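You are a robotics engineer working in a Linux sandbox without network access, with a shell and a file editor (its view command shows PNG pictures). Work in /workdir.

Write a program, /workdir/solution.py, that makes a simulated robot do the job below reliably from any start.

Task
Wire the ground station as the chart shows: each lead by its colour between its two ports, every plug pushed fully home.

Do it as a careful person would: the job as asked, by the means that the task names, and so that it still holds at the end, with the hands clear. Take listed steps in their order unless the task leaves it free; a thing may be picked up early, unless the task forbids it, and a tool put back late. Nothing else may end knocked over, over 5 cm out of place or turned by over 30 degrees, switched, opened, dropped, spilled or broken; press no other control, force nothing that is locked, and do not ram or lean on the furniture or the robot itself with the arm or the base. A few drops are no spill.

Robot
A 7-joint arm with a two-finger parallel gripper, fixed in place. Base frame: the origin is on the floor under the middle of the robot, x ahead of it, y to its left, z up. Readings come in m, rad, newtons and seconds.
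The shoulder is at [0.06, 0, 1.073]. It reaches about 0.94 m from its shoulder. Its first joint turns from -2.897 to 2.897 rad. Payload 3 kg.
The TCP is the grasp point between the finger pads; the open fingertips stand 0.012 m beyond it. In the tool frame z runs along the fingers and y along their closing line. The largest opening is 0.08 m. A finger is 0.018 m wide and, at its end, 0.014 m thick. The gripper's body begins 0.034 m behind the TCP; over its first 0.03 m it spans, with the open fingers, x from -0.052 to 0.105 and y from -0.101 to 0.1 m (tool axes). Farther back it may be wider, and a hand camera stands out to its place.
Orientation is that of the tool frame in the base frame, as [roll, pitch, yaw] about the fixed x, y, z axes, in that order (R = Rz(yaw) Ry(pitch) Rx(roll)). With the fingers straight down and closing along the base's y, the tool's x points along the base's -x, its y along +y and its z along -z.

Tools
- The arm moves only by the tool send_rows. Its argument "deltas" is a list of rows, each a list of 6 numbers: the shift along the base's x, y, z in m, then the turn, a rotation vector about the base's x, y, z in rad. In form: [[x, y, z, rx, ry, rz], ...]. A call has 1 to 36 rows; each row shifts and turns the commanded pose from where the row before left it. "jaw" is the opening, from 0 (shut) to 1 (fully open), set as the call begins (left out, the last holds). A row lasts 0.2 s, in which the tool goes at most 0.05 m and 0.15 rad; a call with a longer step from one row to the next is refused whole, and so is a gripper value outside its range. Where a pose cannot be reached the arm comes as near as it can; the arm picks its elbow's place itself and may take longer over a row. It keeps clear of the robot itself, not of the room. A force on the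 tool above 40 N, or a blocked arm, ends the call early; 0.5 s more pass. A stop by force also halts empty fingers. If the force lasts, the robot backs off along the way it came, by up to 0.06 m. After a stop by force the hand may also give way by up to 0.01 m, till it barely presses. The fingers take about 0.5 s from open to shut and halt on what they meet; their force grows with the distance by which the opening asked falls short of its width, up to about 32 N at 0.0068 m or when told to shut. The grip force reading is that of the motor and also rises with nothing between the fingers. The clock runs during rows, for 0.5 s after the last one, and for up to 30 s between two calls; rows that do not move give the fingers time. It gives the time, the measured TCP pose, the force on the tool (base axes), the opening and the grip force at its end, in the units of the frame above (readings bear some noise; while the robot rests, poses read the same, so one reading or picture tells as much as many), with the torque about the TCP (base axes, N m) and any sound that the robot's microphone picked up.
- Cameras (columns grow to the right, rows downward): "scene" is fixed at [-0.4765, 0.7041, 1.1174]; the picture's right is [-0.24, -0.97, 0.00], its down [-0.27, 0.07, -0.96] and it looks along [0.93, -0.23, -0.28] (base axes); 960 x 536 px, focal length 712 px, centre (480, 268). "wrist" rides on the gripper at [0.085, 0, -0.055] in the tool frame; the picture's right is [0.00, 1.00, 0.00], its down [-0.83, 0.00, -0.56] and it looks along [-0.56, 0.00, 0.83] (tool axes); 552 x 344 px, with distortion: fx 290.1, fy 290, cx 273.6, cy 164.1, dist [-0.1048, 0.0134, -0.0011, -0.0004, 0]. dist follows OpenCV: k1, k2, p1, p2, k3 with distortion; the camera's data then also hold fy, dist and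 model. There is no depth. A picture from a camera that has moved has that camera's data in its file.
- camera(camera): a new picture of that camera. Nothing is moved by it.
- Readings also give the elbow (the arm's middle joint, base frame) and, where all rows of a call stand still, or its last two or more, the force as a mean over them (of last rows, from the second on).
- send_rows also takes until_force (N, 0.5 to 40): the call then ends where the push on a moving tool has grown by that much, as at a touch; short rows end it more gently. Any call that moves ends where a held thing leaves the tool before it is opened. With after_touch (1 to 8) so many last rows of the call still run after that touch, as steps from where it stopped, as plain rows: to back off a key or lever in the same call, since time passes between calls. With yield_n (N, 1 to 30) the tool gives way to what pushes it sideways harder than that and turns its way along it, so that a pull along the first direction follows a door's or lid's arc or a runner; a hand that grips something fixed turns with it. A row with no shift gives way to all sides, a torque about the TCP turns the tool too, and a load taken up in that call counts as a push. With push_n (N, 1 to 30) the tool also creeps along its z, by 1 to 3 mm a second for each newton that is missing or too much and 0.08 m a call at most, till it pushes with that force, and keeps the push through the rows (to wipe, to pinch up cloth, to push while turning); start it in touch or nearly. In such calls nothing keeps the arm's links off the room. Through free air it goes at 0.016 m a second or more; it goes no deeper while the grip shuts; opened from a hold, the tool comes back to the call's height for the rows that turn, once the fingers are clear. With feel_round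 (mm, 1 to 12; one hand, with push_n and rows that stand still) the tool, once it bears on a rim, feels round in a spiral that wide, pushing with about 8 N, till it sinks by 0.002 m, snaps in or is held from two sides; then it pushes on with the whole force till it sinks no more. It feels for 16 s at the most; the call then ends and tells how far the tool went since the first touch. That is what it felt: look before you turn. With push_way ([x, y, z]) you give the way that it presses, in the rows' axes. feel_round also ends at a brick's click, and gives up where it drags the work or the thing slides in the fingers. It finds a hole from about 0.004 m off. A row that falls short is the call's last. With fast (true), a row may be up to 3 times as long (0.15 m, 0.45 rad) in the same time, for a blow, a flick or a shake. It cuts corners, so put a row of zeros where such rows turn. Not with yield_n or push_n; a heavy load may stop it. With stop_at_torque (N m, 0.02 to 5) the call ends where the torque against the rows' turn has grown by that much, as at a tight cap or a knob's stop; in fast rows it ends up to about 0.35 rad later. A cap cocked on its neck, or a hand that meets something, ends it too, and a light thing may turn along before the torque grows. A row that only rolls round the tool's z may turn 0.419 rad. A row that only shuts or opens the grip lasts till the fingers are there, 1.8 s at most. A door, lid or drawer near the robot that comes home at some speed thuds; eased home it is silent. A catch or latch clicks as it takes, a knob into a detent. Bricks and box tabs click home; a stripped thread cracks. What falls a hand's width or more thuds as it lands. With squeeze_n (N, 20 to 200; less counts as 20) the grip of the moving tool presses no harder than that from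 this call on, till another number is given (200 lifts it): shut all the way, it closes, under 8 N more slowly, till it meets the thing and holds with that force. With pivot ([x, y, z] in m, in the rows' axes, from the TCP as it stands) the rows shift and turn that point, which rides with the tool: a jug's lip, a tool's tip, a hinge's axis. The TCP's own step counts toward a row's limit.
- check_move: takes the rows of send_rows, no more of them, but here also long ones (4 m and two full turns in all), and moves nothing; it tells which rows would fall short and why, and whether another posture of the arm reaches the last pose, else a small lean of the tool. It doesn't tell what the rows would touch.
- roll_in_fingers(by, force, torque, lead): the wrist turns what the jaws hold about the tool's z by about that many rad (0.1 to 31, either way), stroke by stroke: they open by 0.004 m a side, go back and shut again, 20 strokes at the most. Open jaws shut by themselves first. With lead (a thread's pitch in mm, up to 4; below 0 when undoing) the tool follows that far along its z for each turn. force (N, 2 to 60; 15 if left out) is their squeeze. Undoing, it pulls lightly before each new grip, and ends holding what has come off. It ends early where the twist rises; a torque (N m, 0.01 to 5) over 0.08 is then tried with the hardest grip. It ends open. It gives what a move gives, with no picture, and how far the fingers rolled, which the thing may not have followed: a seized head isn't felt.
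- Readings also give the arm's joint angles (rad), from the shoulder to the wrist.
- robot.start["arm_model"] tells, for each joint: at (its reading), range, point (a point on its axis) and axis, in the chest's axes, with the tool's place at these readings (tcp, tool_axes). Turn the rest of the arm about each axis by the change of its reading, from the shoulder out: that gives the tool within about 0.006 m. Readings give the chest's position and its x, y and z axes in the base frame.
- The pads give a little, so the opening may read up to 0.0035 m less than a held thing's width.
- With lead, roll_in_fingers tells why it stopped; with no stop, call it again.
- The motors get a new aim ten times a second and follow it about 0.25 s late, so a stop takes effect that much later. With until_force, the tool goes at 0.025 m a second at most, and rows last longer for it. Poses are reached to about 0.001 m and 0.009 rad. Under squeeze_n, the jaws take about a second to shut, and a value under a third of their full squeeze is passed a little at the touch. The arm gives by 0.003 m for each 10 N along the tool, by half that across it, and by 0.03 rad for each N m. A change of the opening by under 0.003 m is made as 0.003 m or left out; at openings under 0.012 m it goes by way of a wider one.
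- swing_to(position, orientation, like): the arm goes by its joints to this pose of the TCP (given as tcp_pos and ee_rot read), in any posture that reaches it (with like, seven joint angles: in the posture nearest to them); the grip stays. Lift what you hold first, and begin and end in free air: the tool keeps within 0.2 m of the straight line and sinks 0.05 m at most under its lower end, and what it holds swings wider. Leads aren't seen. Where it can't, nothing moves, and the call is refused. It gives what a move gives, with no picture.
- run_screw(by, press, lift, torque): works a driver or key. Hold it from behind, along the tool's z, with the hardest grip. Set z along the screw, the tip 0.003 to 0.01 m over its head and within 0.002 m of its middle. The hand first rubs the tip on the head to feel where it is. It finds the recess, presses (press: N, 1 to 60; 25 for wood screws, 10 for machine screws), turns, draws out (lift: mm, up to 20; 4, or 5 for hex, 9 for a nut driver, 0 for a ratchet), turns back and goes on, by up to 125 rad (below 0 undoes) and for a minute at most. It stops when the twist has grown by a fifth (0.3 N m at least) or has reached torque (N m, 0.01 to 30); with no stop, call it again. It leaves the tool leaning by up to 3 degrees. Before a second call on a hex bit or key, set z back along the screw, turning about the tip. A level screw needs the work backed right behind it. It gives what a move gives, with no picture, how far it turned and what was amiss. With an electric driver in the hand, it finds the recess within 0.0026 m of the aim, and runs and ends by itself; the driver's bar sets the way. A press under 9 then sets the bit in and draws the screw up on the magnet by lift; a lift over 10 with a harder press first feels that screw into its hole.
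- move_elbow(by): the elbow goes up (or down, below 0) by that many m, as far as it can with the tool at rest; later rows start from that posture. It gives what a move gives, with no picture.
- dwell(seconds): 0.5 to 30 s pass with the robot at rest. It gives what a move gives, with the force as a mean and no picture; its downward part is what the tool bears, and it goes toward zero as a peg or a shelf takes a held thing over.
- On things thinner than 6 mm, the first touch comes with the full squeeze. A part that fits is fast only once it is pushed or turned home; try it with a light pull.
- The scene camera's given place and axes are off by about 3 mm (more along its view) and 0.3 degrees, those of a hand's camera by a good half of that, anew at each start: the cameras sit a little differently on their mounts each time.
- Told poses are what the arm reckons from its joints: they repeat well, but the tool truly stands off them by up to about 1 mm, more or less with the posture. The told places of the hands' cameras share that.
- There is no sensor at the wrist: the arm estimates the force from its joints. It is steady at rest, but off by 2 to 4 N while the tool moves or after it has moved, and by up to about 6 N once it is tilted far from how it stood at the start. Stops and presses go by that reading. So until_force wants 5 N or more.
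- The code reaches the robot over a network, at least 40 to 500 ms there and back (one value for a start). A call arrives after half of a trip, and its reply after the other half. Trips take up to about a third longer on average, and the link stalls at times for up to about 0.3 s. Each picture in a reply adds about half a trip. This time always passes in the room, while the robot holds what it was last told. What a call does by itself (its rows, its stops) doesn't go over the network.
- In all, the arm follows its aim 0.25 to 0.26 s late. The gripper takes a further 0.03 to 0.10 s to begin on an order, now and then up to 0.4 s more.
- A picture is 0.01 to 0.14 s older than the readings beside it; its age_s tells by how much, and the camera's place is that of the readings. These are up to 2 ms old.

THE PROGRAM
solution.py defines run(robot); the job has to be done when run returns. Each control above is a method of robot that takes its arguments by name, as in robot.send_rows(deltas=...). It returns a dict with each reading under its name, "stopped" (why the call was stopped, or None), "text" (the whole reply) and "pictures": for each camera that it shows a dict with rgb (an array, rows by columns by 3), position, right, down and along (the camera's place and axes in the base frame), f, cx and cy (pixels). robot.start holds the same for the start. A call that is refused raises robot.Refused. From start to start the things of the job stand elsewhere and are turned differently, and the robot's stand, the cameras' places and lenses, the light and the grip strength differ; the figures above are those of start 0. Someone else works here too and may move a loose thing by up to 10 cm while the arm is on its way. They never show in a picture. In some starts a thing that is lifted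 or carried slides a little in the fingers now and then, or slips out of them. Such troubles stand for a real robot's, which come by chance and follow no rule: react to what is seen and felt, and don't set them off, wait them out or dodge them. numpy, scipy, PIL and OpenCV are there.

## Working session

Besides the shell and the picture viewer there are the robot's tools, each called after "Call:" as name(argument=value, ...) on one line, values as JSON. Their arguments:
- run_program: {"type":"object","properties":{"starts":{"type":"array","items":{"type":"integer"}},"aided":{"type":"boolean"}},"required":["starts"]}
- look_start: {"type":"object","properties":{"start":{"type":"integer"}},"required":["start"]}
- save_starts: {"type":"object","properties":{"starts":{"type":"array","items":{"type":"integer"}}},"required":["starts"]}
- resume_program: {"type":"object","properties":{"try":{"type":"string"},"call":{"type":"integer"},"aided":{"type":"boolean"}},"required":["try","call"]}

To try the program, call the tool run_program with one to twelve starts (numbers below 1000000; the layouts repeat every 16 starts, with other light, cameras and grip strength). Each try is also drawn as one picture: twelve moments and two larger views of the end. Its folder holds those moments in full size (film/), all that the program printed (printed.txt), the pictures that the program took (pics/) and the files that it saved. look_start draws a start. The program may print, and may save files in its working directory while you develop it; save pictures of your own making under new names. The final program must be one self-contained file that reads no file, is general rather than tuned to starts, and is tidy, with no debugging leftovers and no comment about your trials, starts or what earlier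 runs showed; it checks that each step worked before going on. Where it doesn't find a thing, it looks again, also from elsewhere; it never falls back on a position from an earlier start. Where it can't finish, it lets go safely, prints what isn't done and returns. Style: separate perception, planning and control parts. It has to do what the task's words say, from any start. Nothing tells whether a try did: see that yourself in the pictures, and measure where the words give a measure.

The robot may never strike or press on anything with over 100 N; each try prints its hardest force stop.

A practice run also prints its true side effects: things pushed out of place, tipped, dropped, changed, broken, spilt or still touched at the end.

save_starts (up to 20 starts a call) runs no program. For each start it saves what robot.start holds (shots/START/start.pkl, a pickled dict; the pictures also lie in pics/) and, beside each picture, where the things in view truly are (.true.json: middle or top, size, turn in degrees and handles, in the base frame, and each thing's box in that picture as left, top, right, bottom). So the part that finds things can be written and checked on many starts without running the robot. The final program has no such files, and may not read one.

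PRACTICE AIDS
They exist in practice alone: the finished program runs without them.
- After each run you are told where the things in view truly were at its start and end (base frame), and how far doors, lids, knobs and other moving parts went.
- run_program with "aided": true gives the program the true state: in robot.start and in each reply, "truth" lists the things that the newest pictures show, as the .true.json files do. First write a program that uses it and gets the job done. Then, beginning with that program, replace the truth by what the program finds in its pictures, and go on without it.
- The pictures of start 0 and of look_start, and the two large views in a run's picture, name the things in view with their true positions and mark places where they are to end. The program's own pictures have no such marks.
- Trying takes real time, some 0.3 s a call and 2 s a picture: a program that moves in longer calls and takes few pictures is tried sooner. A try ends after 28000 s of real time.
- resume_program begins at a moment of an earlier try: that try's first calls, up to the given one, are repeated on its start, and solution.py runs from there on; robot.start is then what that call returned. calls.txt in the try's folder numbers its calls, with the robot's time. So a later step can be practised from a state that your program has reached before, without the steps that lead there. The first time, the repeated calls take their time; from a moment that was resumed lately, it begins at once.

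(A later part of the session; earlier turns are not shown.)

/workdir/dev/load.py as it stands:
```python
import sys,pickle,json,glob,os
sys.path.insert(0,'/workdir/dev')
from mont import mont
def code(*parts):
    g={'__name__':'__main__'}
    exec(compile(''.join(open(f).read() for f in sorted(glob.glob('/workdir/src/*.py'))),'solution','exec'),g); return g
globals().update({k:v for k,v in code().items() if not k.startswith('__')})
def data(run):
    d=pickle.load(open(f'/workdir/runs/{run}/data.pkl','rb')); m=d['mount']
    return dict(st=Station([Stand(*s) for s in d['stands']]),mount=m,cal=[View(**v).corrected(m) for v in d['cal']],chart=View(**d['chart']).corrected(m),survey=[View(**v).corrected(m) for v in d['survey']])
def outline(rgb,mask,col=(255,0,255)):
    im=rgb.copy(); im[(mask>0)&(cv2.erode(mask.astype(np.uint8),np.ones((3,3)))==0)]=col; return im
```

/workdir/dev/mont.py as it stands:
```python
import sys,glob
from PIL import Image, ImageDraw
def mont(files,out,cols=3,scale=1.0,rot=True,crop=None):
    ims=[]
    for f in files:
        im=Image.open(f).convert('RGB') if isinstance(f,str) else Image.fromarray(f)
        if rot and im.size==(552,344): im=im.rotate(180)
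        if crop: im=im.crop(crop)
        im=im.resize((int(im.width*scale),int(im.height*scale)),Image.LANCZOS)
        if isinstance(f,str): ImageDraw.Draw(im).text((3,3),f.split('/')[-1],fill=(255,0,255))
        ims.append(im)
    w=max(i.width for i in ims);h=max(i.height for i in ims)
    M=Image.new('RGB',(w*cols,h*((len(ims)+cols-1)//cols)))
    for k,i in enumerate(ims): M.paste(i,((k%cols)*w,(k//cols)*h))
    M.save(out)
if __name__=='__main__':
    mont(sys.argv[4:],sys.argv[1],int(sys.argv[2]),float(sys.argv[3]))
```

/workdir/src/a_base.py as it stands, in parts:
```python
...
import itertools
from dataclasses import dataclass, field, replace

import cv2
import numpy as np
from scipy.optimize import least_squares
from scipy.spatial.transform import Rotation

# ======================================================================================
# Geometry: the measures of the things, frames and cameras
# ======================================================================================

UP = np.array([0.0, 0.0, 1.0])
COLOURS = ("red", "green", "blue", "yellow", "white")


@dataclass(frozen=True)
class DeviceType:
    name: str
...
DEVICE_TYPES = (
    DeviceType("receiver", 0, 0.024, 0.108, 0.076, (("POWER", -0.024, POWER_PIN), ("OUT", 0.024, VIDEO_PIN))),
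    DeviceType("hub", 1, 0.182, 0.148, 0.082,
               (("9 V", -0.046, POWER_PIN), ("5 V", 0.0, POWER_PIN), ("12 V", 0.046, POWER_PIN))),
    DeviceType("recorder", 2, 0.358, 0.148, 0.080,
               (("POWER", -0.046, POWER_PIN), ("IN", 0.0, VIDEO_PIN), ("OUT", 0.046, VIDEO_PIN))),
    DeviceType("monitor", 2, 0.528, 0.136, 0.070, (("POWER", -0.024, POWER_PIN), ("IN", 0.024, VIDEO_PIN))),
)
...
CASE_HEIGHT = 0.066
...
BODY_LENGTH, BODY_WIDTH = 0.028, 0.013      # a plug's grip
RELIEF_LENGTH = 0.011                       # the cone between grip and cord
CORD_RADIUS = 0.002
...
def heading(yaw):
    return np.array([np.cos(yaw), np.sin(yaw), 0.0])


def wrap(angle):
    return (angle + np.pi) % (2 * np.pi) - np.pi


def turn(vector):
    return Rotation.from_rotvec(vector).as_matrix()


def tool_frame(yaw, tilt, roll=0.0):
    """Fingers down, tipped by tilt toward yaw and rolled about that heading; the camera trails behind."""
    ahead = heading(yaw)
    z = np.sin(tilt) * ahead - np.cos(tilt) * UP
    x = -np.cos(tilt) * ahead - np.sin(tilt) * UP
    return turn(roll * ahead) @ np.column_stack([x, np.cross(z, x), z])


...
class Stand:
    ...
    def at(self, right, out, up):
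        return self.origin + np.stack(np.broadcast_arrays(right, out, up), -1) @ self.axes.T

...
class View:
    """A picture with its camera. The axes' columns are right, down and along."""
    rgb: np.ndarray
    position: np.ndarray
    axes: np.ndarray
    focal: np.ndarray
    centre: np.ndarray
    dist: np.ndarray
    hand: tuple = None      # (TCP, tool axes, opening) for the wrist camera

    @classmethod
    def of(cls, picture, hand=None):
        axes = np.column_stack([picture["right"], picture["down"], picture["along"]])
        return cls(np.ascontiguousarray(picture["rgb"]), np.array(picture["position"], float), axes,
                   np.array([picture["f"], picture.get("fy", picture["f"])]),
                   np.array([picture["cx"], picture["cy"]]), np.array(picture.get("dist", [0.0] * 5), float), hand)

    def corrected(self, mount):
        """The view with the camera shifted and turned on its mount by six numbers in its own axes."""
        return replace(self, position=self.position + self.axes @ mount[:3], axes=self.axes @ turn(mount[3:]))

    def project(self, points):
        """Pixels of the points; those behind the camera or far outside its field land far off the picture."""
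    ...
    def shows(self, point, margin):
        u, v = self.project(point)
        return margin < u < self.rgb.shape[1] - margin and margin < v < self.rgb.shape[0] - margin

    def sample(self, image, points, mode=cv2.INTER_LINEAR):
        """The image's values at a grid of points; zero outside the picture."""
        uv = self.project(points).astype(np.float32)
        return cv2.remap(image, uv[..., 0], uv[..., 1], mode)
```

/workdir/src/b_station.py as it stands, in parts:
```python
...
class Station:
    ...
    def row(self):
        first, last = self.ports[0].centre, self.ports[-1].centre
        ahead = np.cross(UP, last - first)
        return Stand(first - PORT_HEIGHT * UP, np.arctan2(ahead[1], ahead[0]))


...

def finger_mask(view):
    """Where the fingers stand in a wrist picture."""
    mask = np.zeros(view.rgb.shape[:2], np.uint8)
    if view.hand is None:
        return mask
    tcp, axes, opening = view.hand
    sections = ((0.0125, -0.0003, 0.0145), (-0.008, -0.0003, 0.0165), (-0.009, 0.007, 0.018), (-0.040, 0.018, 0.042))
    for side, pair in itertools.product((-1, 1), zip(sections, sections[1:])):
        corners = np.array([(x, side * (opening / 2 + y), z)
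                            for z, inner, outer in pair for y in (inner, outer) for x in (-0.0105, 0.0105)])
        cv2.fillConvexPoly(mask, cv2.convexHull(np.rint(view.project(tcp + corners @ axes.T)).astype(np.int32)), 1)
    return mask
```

View /tmp/a.png

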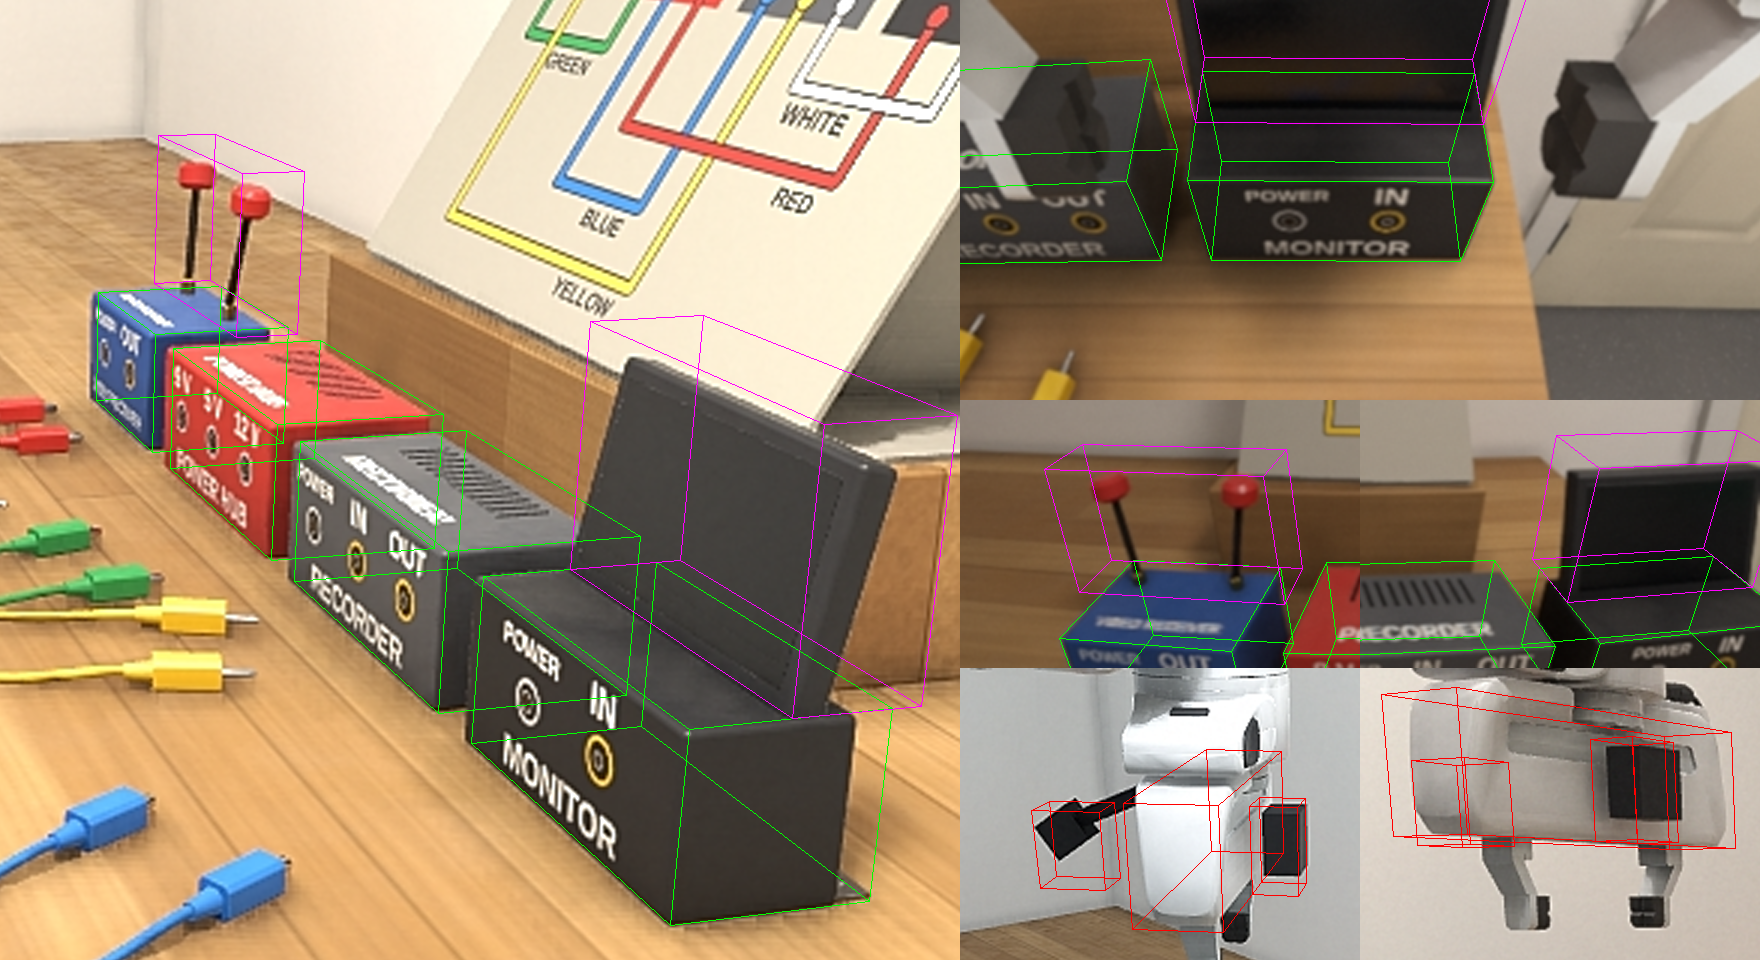

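```bash
cd /workdir; python3 - <<'E'
s=open('src/a_base.py').read()
s=s.replace('"receiver", 0, 0.024, 0.108, 0.076','"receiver", 0, 0.024, 0.108, 0.072').replace('"recorder", 2, 0.358, 0.148, 0.080','"recorder", 2, 0.358, 0.148, 0.076').replace('0.528, 0.136, 0.070','0.528, 0.136, 0.058')
a=s.index('def tool_frame'); b=s.index('@dataclass(frozen=True)\nclass Stand')
s=s[:a]+'''TOOL_TO_LEVEL = np.diag([-1.0, 1.0, -1.0])


@dataclass(frozen=True)
class Pose:
    """The TCP with the fingers down, tipped by tilt toward yaw and rolled about that heading.

    The camera trails behind. The yaw is not wrapped, so it also says which way round the wrist has gone.
    """
    position: np.ndarray
    yaw: float
    tilt: float
    roll: float = 0.0

    @classmethod
    def of(cls, reading, near_yaw):
        level = Rotation.from_euler("xyz", reading["ee_rot"]).as_matrix() @ TOOL_TO_LEVEL
        yaw, roll, pitch = Rotation.from_matrix(level).as_euler("ZXY")
        return cls(np.array(reading["tcp_pos"]), near_yaw + wrap(yaw - near_yaw), -pitch, roll)

    @property
    def axes(self):
        """The hand's forward, left and up; up runs from the fingertips to the wrist."""
        return Rotation.from_euler("ZXY", [self.yaw, self.roll, -self.tilt]).as_matrix()

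    def shifted(self, by):
        return replace(self, position=self.position + by)

    def toward(self, other, share):
        return Pose(*(a + share * (b - a) for a, b in zip(astuple(self), astuple(other))))


'''+s[b:]
s=s.replace('from dataclasses import dataclass, field, replace','from dataclasses import astuple, dataclass, replace')
s=s.replace("hand: tuple = None      # (TCP, tool axes, opening) for the wrist camera","hand: tuple = None      # (pose, opening) for the wrist camera")
s+='''
def box_corners(low, high):
    return np.array(list(itertools.product(*zip(low, high))))


def paint_hull(mask, view, points):
    cv2.fillConvexPoly(mask, cv2.convexHull(np.rint(view.project(points)).astype(np.int32)), 1)

'''
open('src/a_base.py','w').write(s)
s=open('src/b_station.py').read()
s=s[:s.index('def finger_mask')]+'''def finger_mask(view):
    """Where the fingers stand in a wrist picture."""
    mask = np.zeros(view.rgb.shape[:2], np.uint8)
    pose, opening = view.hand
    sections = ((-0.0100, 0.0, 0.0150), (0.008, 0.0, 0.0165), (0.009, 0.007, 0.018), (0.040, 0.018, 0.042))
    for side, pair in itertools.product((-1, 1), zip(sections, sections[1:])):
        corners = np.array([(forward, side * (opening / 2 + left), up)
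                            for up, inner, outer in pair for left in (inner, outer) for forward in (-0.0098, 0.0098)])
        paint_hull(mask, view, pose.position + corners @ pose.axes.T)
    return mask

'''
open('src/b_station.py','w').write(s)
E
cat > src/c_chart.py <<'E'

# ======================================================================================
# Perception: colours and the chart
# ======================================================================================

def log_colour(rgb):
    """Redness, yellowness and brightness on a log scale, where light and colour cast only add an offset."""
    r, g, b = np.moveaxis(np.log(rgb.astype(np.float32) + 6), -1, 0)
    return np.stack([r - g, g - b, (r + g + b) / 3], -1)


def ramp(value, low, high):
    return np.clip((value - low) / (high - low), 0, 1)


def largest_blob(mask, thickness):
    mask = cv2.morphologyEx(mask.astype(np.uint8), cv2.MORPH_CLOSE, np.ones((5, 5)))
    _, labels, stats, _ = cv2.connectedComponentsWithStats(
        cv2.morphologyEx(mask, cv2.MORPH_OPEN, np.ones((thickness, thickness))))
    return labels == 1 + stats[1:, cv2.CC_STAT_AREA].argmax() if len(stats) > 1 else None


def read_chart(view, station):
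    """The colour drawn at each port, left to right; None if the picture doesn't give a sound wiring.

    The chart draws the devices as panels in the row's order, with a line running down from each port.
    """
    right, rise = np.meshgrid(np.arange(-0.08, 0.60, 0.001), np.arange(0.32, 0.06, -0.001))
    card = log_colour(view.sample(view.rgb, station.row.at(right, -0.14 - 0.42 * rise, 0.09 + 0.9 * rise),
                                  cv2.INTER_CUBIC))
    blue_panel = largest_blob((card[..., 0] < -0.25) & (card[..., 1] < -0.2) & (rise < 0.25), 15)
    red_panel = largest_blob(card[..., 0] > 0.7, 15)
    if blue_panel is None or red_panel is None:
        return None
    first, width = np.flatnonzero(blue_panel.any(0))[0], red_panel.any(0).sum()
    foot = int(np.median([np.flatnonzero(column)[-1] for column in red_panel.T if column.any()]))
    for slope, drop in itertools.product((0, 0.01, -0.01, 0.02, -0.02, 0.035, -0.035), (12, 9, 15)):
        columns = np.arange(first, min(first + int(4.8 * width), card.shape[1]))
        rows = foot + drop + np.rint(slope * (columns - first - 1.5 * width)).astype(int)
        line = np.mean([card[(rows + k).clip(0, len(card) - 1), columns] for k in range(-3, 4)], 0)
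        wiring = colours_along(line - np.median(line, 0))
        if wiring and all(len({port.pin for port, c in zip(station.ports, wiring) if c == colour}) == 1
                          for colour in COLOURS):
            return wiring
    return None


def colours_along(line):
    """The ten lines that a scan across the card meets, two of each colour; None if there aren't just those."""
    redness, yellowness, brightness = cv2.GaussianBlur(line[None], (0, 0), 1.2)[0].T
    outline = np.maximum(np.roll(brightness, 5), np.roll(brightness, -5))
    signals = {"red": redness / 0.9, "green": np.minimum(-redness / 0.6, yellowness / 0.3),
               "blue": np.minimum(-redness, -yellowness) / 0.4, "yellow": (yellowness - abs(redness)) / 0.6,
               "white": np.minimum(brightness / 0.12, (brightness - outline) / 0.2)}
    taken, found = np.zeros(len(line), bool), []
    for colour, signal in signals.items():
        strengths = []
        for _ in range(3):
            k = np.where(taken, -1, signal).argmax()
            strengths.append(signal[k])
            if len(strengths) < 3:
                found.append((k, colour))
                taken[max(k - 10, 0):k + 11] = True
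        if strengths[1] < 0.3 or strengths[2] > 0.6 * strengths[1]:
            return None
    return [colour for _, colour in sorted(found)]

E
cat > src/d_leads.py <<'E'

# ======================================================================================
# Perception: the leads
# ======================================================================================

@dataclass(frozen=True)
class Plug:
    """A plug by the middle of its grip; yaw and pitch give the way that its pin points."""
    colour: str
    centre: np.ndarray
    yaw: float
    pitch: float = 0.0
    roll: float = 0.0
    match: float = 0.0      # how well its outline covers what the pictures show, up to 1

    @property
    def axes(self):
        return Rotation.from_euler("ZYX", [self.yaw, -self.pitch, self.roll]).as_matrix()

    def along(self, distance):
        return self.centre + distance * self.axes[:, 0]

    @classmethod
    def seated(cls, colour, port):
        return cls(colour, port.centre - heading(port.yaw) * BODY_LENGTH / 2, port.yaw)


def plug_parts():
    """Grip, cone and the cord's first bit, each as the corners of a convex piece in the plug's axes."""
    half, flat, back = BODY_WIDTH / 2, BODY_WIDTH / 2 - 0.0015, -BODY_LENGTH / 2
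    section = [(a * p, b * q) for a in (-1, 1) for b in (-1, 1) for p, q in ((half, flat), (flat, half))]
    angles = np.arange(12) * np.pi / 6

    def ring(x, radius):
        return [(x, radius * np.cos(a), radius * np.sin(a)) for a in angles]

    tail = back - RELIEF_LENGTH
    return [np.array([(x, y, z) for x in (back, -back) for y, z in section]),
            np.array(ring(back, 0.0044) + ring(tail, 0.003)),
            np.array(ring(tail, CORD_RADIUS) + ring(tail - 0.008, CORD_RADIUS))]


PLUG_PARTS = plug_parts()


class Sight:
    """A wrist view sorted by colour: a share per lead colour, the bare wood, and what hides the bench."""

    def __init__(self, view, station):
        self.view = view
        self.fingers = finger_mask(view)
        self.cases = np.zeros_like(self.fingers)
        for kind, stand in zip(DEVICE_TYPES, station.stands):
            face = box_corners((-kind.width / 2, -kind.depth, 0), (kind.width / 2, 0, CASE_HEIGHT))
            paint_hull(self.cases, view, stand.at(*face.T))
        self.hidden = cv2.dilate(self.fingers | self.cases, np.ones((3, 3))) > 0
        colour = log_colour(cv2.GaussianBlur(view.rgb.astype(np.float32), (0, 0), 0.6))
        woody = (abs(colour[..., 0] - 0.26) < 0.2) & (abs(colour[..., 1] - 0.42) < 0.2) & ~self.hidden
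        wood = np.median(colour[woody], 0) if woody.sum() > 500 else np.array([0.25, 0.38, 4.8], np.float32)
        redness, yellowness, brightness = np.moveaxis(colour - wood, 2, 0)
        self.wood = (abs(redness) < 0.16) & (abs(yellowness - 1.3 * redness) < 0.16) & ~self.hidden
        weight = self.wood.astype(np.float32)
        light = cv2.blur(weight * brightness, (41, 41)) / (cv2.blur(weight, (41, 41)) + 0.02)
        coolness = -(redness + yellowness) / 2
        blue = ramp(coolness, 0.38, 0.56) * ramp(-yellowness, 0.3, 0.45)
        green = ramp(-redness, 0.2, 0.5) * ramp(yellowness - 0.5 * redness, 0.0, 0.2)
        tinted = cv2.dilate(np.maximum(blue, green), np.ones((3, 3)))
        self.shares = {
            "red": ramp(redness - 0.4 * yellowness, 0.25, 0.6), "green": green, "blue": blue,
            "yellow": ramp(yellowness - 1.5 * redness, 0.2, 0.5) * ramp(yellowness, 0.1, 0.25) * (1 - tinted),
            "white": ramp(coolness, 0.07, 0.19) * ramp(brightness - light, -0.15, 0.1) * (1 - tinted)}

    def others(self, colour):
        return np.max([share for c, share in self.shares.items() if c != colour], 0)


def outline_distance(view, centre, axes, pixels):
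    """Signed distance in pixels from a plug's outline, negative inside."""
    distances = []
    for part in PLUG_PARTS:
        corners = view.project(centre + part @ axes.T)
        hull = corners[cv2.convexHull(corners.astype(np.float32), returnPoints=False).ravel()]
        edges = np.roll(hull, -1, 0) - hull
        normals = np.column_stack([edges[:, 1], -edges[:, 0]]) / (np.linalg.norm(edges, axis=1)[:, None] + 1e-9)
        distances.append((pixels @ normals.T - (hull * normals).sum(1)).max(1))
    return np.min(distances, 0)


def fit_outline(sights, colour, place, spread, margins):
    """Fits the numbers of place(numbers) -> (centre, axes), each near zero by its spread, to the colour seen.

    Returns the numbers and the worst overlap of outline and colour over the sights.
    """
    numbers = np.zeros(len(spread))
    known = [~(sight.hidden | (cv2.dilate(sight.others(colour), np.ones((3, 3))) > 0.5))
             | ((sight.shares[colour] > 0.8) & ~sight.hidden) for sight in sights]
    for margin in margins:
        centre, axes = place(numbers)
        patches = []
        for sight, usable in zip(sights, known):
            scale = sight.view.focal[0] / np.linalg.norm(centre - sight.view.position)
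            rows, columns = np.nonzero(usable)
            pixels = np.column_stack([columns, rows]).astype(float)
            pixels = pixels[abs(pixels - sight.view.project(centre)).max(1) < 0.055 * scale]
            pixels = pixels[outline_distance(sight.view, centre, axes, pixels) < margin * scale + 1.5]
            seen = sight.shares[colour][pixels[:, 1].astype(int), pixels[:, 0].astype(int)]
            patches.append((sight.view, pixels, seen, max(1.5, 0.6 * margin * scale)))

        def covers(v):
            return [np.clip(0.5 - outline_distance(view, *place(v), pixels) / soft, 0, 1)
                    for view, pixels, _, soft in patches]

        def residuals(u):
            return np.concatenate([cover - patch[2] for cover, patch in zip(covers(u * spread), patches)] + [u])

        numbers = spread * least_squares(lambda u: residuals(u - 1), numbers / spread + 1, diff_step=0.01,
                                         max_nfev=12, ftol=1e-3).x - spread
    overlaps = [np.minimum(cover, seen).sum() / np.maximum(cover, seen).sum() if cover.sum() > 40 else 0.0
                for cover, (_, _, seen, _) in zip(covers(numbers), patches)]
    return numbers, min(overlaps)


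def fit_plug(sights, plug, loose=False):
    """The plug's pose refined on the sights; loose lets it lie on other things or at a slant."""
    spread = np.array([0.01, 0.01, 0.003, 0.5, 0.1, 0.15] if loose else [0.01, 0.01, 0.0003, 0.5, 0.02, 0.03])

    def moved(v):
        return Plug(plug.colour, plug.centre + v[:3], plug.yaw + v[3], plug.pitch + v[4], plug.roll + v[5])

    numbers, match = fit_outline(sights, plug.colour, lambda v: (moved(v).centre, moved(v).axes), spread,
                                 (0.006, 0.002))
    return replace(moved(numbers), match=match)


def plug_kernels(cell):
    """Filters that answer to a plug seen from above, one for each of 24 headings in the map's plane."""
    ticks = np.arange(-14, 15) * cell
    right, out = np.meshgrid(ticks, ticks)
    kernels = {}
    for angle in np.arange(24) * np.pi / 12:
        x, y = -right * np.sin(angle) - out * np.cos(angle), abs(right * np.cos(angle) - out * np.sin(angle))
        body, cone = (abs(x) < 0.013) & (y < 0.0062), (x < -0.015) & (x > -0.025) & (y < 0.003)
        beside = (abs(x) < 0.024) & (y > 0.0095) & (y < 0.0135)
        front = (x > 0.017) & (x < 0.025) & (y < 0.004)
        kernels[angle] = (0.85 * body / body.sum() + 0.15 * cone / cone.sum()
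                          - 0.4 * beside / beside.sum() - 0.25 * front / front.sum()).astype(np.float32)
    return kernels


class BenchMap:
    """The bench before the row, seen from above and pieced together from several sights."""
    CELL, LEFT = 0.002, -0.30

    def __init__(self, sights, station):
        self.sights, self.row = sights, station.row
        right, out = np.meshgrid(np.arange(self.LEFT, 0.80, self.CELL), np.arange(0, 0.44, self.CELL))
        low, high = self.row.at(right, out, 0.003), self.row.at(right, out, 0.011)
        nearest = np.full(right.shape, np.inf)
        self.shares = {colour: np.zeros(right.shape, np.float32) for colour in COLOURS}
        self.solids = {colour: np.zeros(right.shape, np.float32) for colour in COLOURS}
        self.wood = np.zeros(right.shape, bool)
        for sight in sights:
            view = sight.view
            distance = np.linalg.norm(low - view.position, axis=2)
            use = (view.sample((~sight.hidden).astype(np.float32), low) > 0.99) & (distance < nearest)
            nearest[use] = distance[use]
            self.wood[use] = view.sample(sight.wood.astype(np.float32), low)[use] > 0.5
            for colour, share in sight.shares.items():
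                below = view.sample(share, low)
                self.shares[colour][use] = below[use]
                self.solids[colour][use] = np.minimum(below, view.sample(share, high))[use]
        wood = cv2.morphologyEx(self.wood.astype(np.uint8), cv2.MORPH_OPEN, np.ones((5, 5)))
        self.top = cv2.morphologyEx(wood, cv2.MORPH_CLOSE, np.ones((25, 25))).astype(np.float32)
        near_top = cv2.dilate(self.top, np.ones((5, 5)))
        self.shares["white"] *= near_top
        self.solids["white"] *= near_top

    def value(self, image, points):
        """The map image at the places under the points; zero off the map."""
        local = self.row.local(np.asarray(points))
        cells = ((local[..., :2] - (self.LEFT, 0)) / self.CELL).reshape(1, -1, 2).astype(np.float32)
        return cv2.remap(image, cells[..., 0], cells[..., 1], cv2.INTER_LINEAR).reshape(local.shape[:-1])

    def others(self, colour):
        return np.max([share for c, share in self.shares.items() if c != colour], 0)

    def sights_of(self, point):
        """The sights that show the point's surroundings, the nearest first."""
        showing = [s for s in self.sights if s.view.shows(point, 12)
                   and not s.view.sample(s.fingers, point[None, None], cv2.INTER_NEAREST).any()]
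        return sorted(showing, key=lambda s: np.linalg.norm(s.view.position - point))

    def find_plugs(self, colour, count):
        """Up to count loose plugs of the colour, the clearest first."""
        evidence = np.maximum(self.solids[colour], 0.35 * self.others(colour))
        kernels = plug_kernels(self.CELL)
        answers = np.array([cv2.filter2D(evidence, -1, k, borderType=cv2.BORDER_CONSTANT) for k in kernels.values()])
        best, plugs = answers.max(0), []
        for _ in range(count + 2 if count else 0):
            j, i = np.unravel_index(best.argmax(), best.shape)
            if best[j, i] < 0.4:
                break
            centre = self.row.at(self.LEFT + i * self.CELL, j * self.CELL, BODY_WIDTH / 2)
            yaw = self.row.yaw + list(kernels)[answers[:, j, i].argmax()]
            cv2.circle(best, (int(i), int(j)), 6, 0, -1)
            sights = self.sights_of(centre)[:2]
            if sights and all(np.linalg.norm(centre - p.along(-0.005)) > 0.02 or p.match < 0.6 for p in plugs):
                plugs.append(max((fit_plug(sights, Plug(colour, centre, yaw + flip), len(sights) > 1)
                                  for flip in (0, np.pi)), key=lambda p: p.match))
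        kept = []
        for plug in sorted(plugs, key=lambda p: -p.match):
            if plug.match > 0.5 and all(np.linalg.norm(plug.centre - p.centre) > 0.011 for p in kept):
                kept.append(plug)
        return kept[:count]

    def trace_cord(self, plug, length):
        """Points 5 mm apart along the plug's cord, as far as it can be followed."""
        evidence = np.maximum(self.shares[plug.colour], 0.45 * self.others(plug.colour))
        point, yaw, points = plug.along(-BODY_LENGTH / 2 - RELIEF_LENGTH), plug.yaw + np.pi, []
        bends = np.radians(np.arange(-40, 41, 4))
        while len(points) * 0.005 < length:
            ways = np.column_stack([np.cos(yaw + bends), np.sin(yaw + bends), 0 * bends])
            ahead = point + ways[:, None] * np.arange(0.004, 0.017, 0.002)[None, :, None]
            scores = self.value(evidence, ahead).mean(1) - 0.25 * bends ** 2
            if scores.max() < 0.25:
                break
            point, yaw = point + 0.005 * ways[scores.argmax()], yaw + bends[scores.argmax()]
            points.append(np.append(point[:2], self.row.origin[2] + CORD_RADIUS))
        return np.array(points).reshape(-1, 3)


@dataclass(frozen=True)
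class Hold:
    """How a plug sits in the fingers: its middle from the TCP in the hand's axes, and its pitch in them."""
    colour: str
    offset: np.ndarray
    pitch: float
    match: float = 0.0

    @classmethod
    def taken(cls, plug, pose):
        """The hold that comes of shutting the fingers at the pose: they centre the plug and turn it square."""
        forward, _, up = plug.axes[:, 0] @ pose.axes
        return cls(plug.colour, (plug.centre - pose.position) @ pose.axes * (1, 0, 1), np.arctan2(up, forward))

    def placed(self, pose):
        return pose.position + pose.axes @ self.offset, pose.axes @ turn([0, -self.pitch, 0])


def fit_hold(sight, hold):
    """The hold as the wrist camera sees it."""
    def moved(v):
        return Hold(hold.colour, hold.offset + v[:3], hold.pitch + v[3])

    numbers, match = fit_outline([sight], hold.colour, lambda v: moved(v).placed(sight.view.hand[0]),
                                 np.array([0.0007, 0.0002, 0.0007, 0.03]), (0.006, 0.003, 0.0015))
    return replace(moved(numbers), match=match)

E
cat > src/f_arm.py <<'E'
E
python3 - <<'E'
s=open('dev/load.py').read()
s=s.replace("d=pickle.load(open(f'/workdir/runs/{run}/data.pkl','rb')); m=d['mount']","""d=pickle.load(open(f'/workdir/runs/{run}/data.pkl','rb')); m=d['mount']
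    for v in d['cal']+d['survey']+[d['chart']]:
        p,R,w=v['hand']; v['hand']=(Pose.of({'tcp_pos':p,'ee_rot':Rotation.from_matrix(R).as_euler('xyz')},0),w)""")
s+='''
import cv2
PAL={'red':(255,0,0),'green':(0,200,0),'blue':(0,80,255),'yellow':(255,230,0),'white':(255,255,255)}
def tint(shares,base=None):
    im=sum(s[...,None]*np.array(PAL[c],np.float32) for c,s in shares.items())
    if base is not None: im=im+base[...,None]*50
    return im.clip(0,255).astype(np.uint8)
def draw_plug(im,view,centre,axes,k=1,col=(255,0,255)):
    for part in PLUG_PARTS:
        cv2.polylines(im,[cv2.convexHull((((view.project(centre+part@axes.T)+0.5)*k-0.5)*8).astype(np.int32))],True,col,1,cv2.LINE_AA,3)
'''
open('dev/load.py','w').write(s)
E
cat > dev/t5.py <<'E'
import sys,time; sys.path.insert(0,'dev')
from load import *
ims=[]
for r,s in (('006_start0',0),('006_start5',5)):
    d=data(r); st=d['st']; print(read_chart(d['chart'],st))
    t=time.time(); S=[Sight(v,st) for v in d['survey']]; M=BenchMap(S,st); print('map',time.time()-t)
    T=[x for x in json.load(open(f'shots/{s}/pics/000_scene.true.json'))['things'] if 'plug' in x['name']]
    im=cv2.resize(tint(M.shares,M.top),None,fx=1.5,fy=1.5)
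    for c in COLOURS:
        for p in M.find_plugs(c,2):
            mid=p.along(0.001 if c in('white','yellow') else -0.001)
            x=min(T,key=lambda x:np.linalg.norm(x['centre']-mid))
            print(c,x['name'],((mid-x['centre'])*1e3).round(1),np.degrees([wrap(p.yaw-np.radians(x['yaw']+90)),p.pitch,p.roll]).round(1),round(p.match,2))
            for q in M.trace_cord(p,0.15): cv2.circle(im,tuple((((M.row.local(q)[:2]-(M.LEFT,0))/M.CELL+0.5)*1.5).astype(int).tolist()),0,(255,0,255))
    print(time.time()-t); ims.append(im)
d=data('006_start0'); st=d['st']; L=pickle.load(open('runs/004_start0/log.pkl','rb')); W=[r['pictures']['wrist'] for r in L if 'wrist' in r['pictures']]
for k,w in ((2,0.024),(5,0.0122)):
    v=View.of(W[k]); R=v.axes@np.array([[0,1,0],[-0.8275,0,-0.5616],[-0.5616,0,0.8275]]); 
    v.hand=(Pose.of({'tcp_pos':v.position-R@[0.085,0,-0.055],'ee_rot':Rotation.from_matrix(R).as_euler('xyz')},0),w); v=v.corrected(d['mount'])
    s=Sight(v,st); im=tint(s.shares,s.wood)[::-1,::-1]; ims.append(cv2.resize(outline(im,s.hidden[::-1,::-1]),None,fx=1.2,fy=1.2))
mont(ims,'/tmp/a.png',2,1.0,rot=False)
E
python3 dev/t5.py
```

```text
None
map 0.36205029487609863
red red plug [-0.5  0.8  0.6] [-0.3 -0.1  0.5] 0.93
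red red plug [-1.  -0.3  1.5] [ 0.  -1.2  4.1] 0.92
green green plug [-0.6 -0.1  1.1] [ 0.2  0.5 -5.2] 0.91
green green plug [-1.1  0.3  1.4] [0.3 1.  1.6] 0.91
blue blue plug [-0.4 -0.1  0.6] [-0.4  0.2 -1.7] 0.91
blue blue plug [-1.6 -1.   1.9] [0.1 1.5 0.4] 0.91
yellow yellow plug [-0.4 -0.2  0.7] [-0.8  0.2 -0.1] 0.97
yellow yellow plug [-0.5  0.9  0.7] [-1.4  0.2  0.2] 0.96
white white plug [-0.8 -0.3  2.3] [-0.4  1.2 -0.9] 0.91
white white plug [-0.9 -0.7  2.3] [-0.1  1.   5.3] 0.9
3.281587600708008
None
map 0.25330567359924316
red red plug [-2.2  0.7  0.9] [-0.5  1.2 -4.3] 0.92
red red plug [-1.1  1.8  0.9] [-0.6  1.4  2.9] 0.91
green green plug [-1.   0.9  1. ] [ 0.4  0.6 -2.6] 0.92
green green plug [-1.   0.6  1.1] [ 0.1 -0.6  3.7] 0.9
blue blue plug [-0.5  1.2  1.2] [-0.9  0.1 -2.9] 0.91
blue blue plug [-0.2  0.7  2.5] [-0.4  1.5 -0.3] 0.91
yellow yellow plug [-2.3  1.7  1.1] [0.1 1.  5.2] 0.87
yellow yellow plug [-1.7  1.5  1.1] [ -0.2   1.7 -11.6] 0.78
white white plug [-1.9  0.9  2.1] [ 0.4  1.4 -1.8] 0.89
white white plug [-1.7  1.2  2.2] [ 0.6  1.8 -4.8] 0.88
3.4804370403289795
```

```bash
cd /workdir; python3 - <<'E'
import sys; sys.path.insert(0,'dev')
from load import *
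ims=[np.array(__import__('PIL.Image').Image.open('/tmp/a.png'))]
row=[]
for r in ('006_start0','006_start5'):
    d=data(r); st=d['st']; v=d['chart']
    right, rise = np.meshgrid(np.arange(-0.08, 0.60, 0.001), np.arange(0.32, 0.06, -0.001))
    im=v.sample(v.rgb, st.row.at(right, -0.14 - 0.42 * rise, 0.09 + 0.9 * rise),cv2.INTER_CUBIC); row.append(im)
row=np.hstack(row); A=ims[0]; out=np.zeros((A.shape[0]+row.shape[0],max(A.shape[1],row.shape[1]),3),np.uint8); out[:A.shape[0],:A.shape[1]]=A; out[A.shape[0]:,:row.shape[1]]=row
cv2.imwrite('/tmp/a.png',out[...,::-1])
E
```

```text
(no output)
```

View /tmp/a.png

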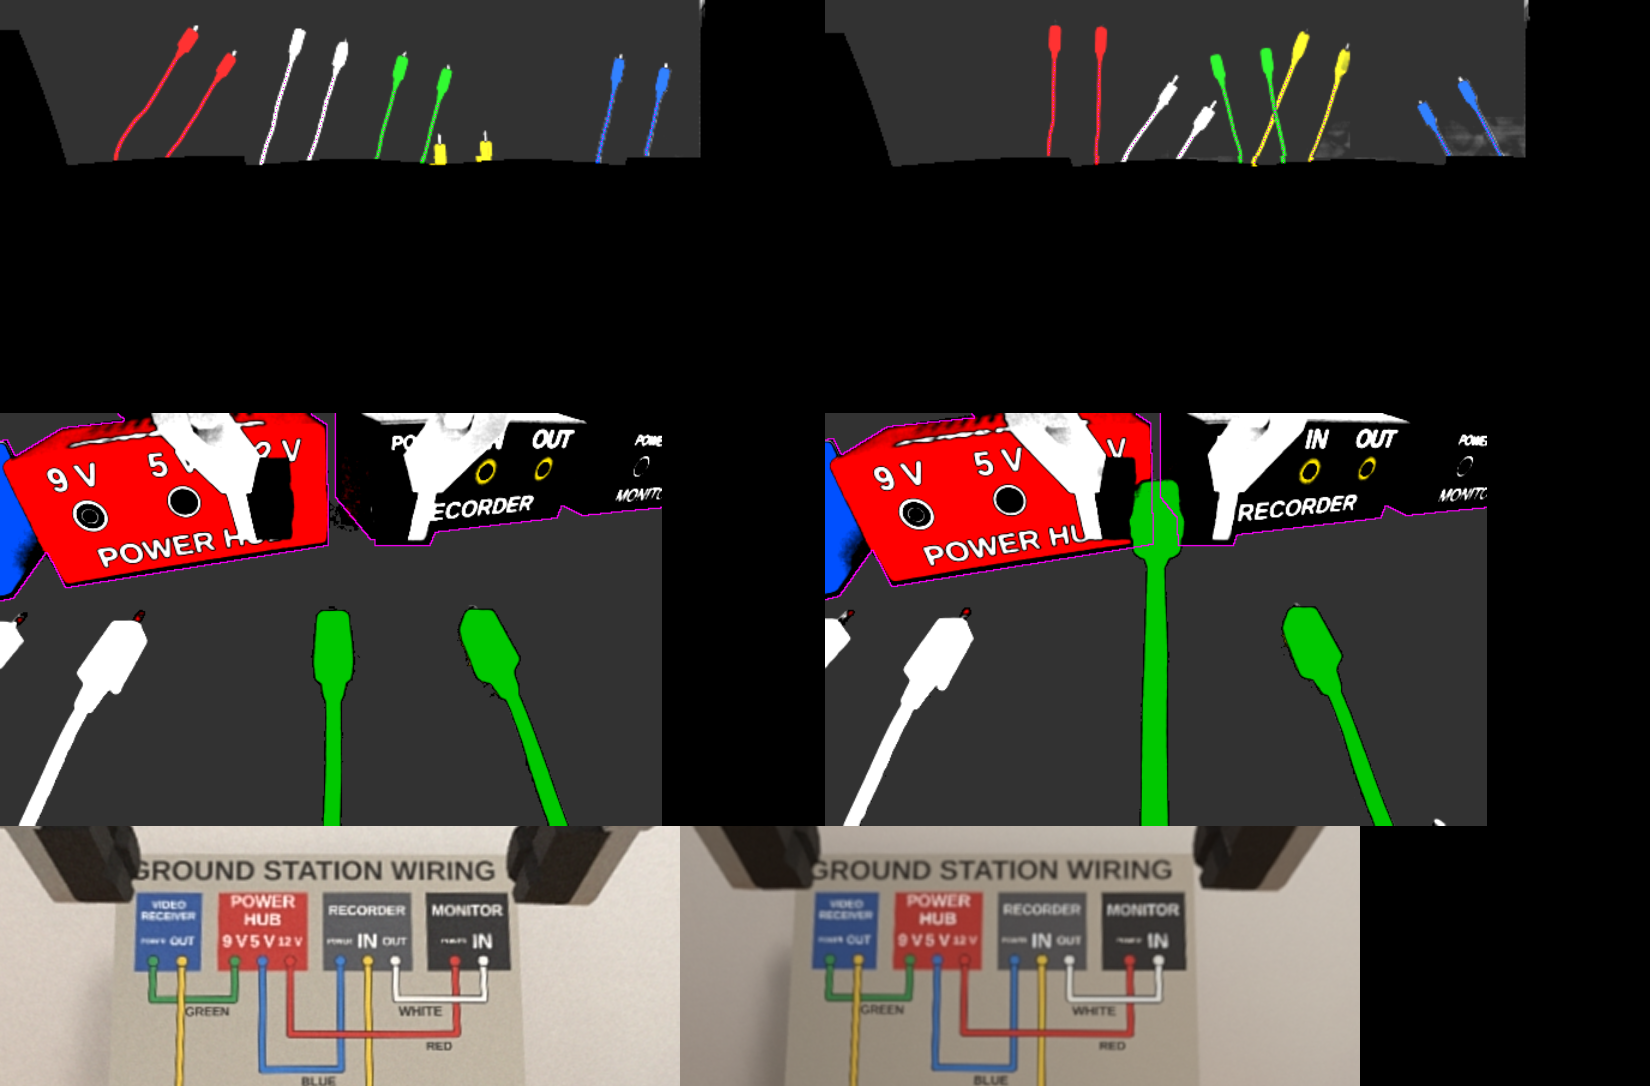

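```bash
cd /workdir; python3 - <<'E'
import sys; sys.path.insert(0,'dev')
from load import *
np.set_printoptions(precision=2,suppress=True,linewidth=200)
for r in ('006_start0','006_start5'):
    d=data(r); st=d['st']; v=d['chart']
    right, rise = np.meshgrid(np.arange(-0.08, 0.60, 0.001), np.arange(0.32, 0.06, -0.001))
    c=log_colour(v.sample(v.rgb, st.row.at(right, -0.14 - 0.42 * rise, 0.09 + 0.9 * rise),cv2.INTER_CUBIC))
    line=c[153:160,135:530].mean(0); print(np.median(line,0),c[120,140],c[120,225]); line=cv2.GaussianBlur((line-np.median(line,0))[None],(0,0),1.2)[0]
    o=0 if r[-1]=='0' else -4
    for x in (153,182,235,262,290): print(x,line[x+o-135])
    print(line[395+o-135-10:395+o-135+11,2])
E
```

```text
[0.05 0.1  5.21] [-0.34 -0.46  4.65] [0.45 0.03 5.23]
153 [-0.6   0.35 -0.51]
182 [ 0.11  0.65 -0.14]
235 [-0.62  0.36 -0.54]
262 [-0.52 -0.49 -0.38]
290 [ 0.85  0.   -0.56]
[ 0.    0.01  0.01  0.   -0.02 -0.09 -0.15 -0.13  0.01  0.19  0.27  0.23  0.11 -0.04 -0.11 -0.08 -0.02  0.01  0.02  0.01  0.01]
[0.07 0.11 5.  ] [-0.34 -0.48  4.38] [0.79 0.07 4.56]
153 [-0.59  0.36 -0.58]
182 [ 0.11  0.62 -0.18]
235 [-0.47  0.3  -0.55]
262 [-0.39 -0.43 -0.39]
290 [ 0.62 -0.   -0.41]
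[ 0.03  0.02 -0.01 -0.05 -0.07 -0.02  0.1   0.22  0.27  0.23  0.13  0.03 -0.03 -0.03  0.    0.03  0.04  0.04  0.04  0.04  0.04]
```

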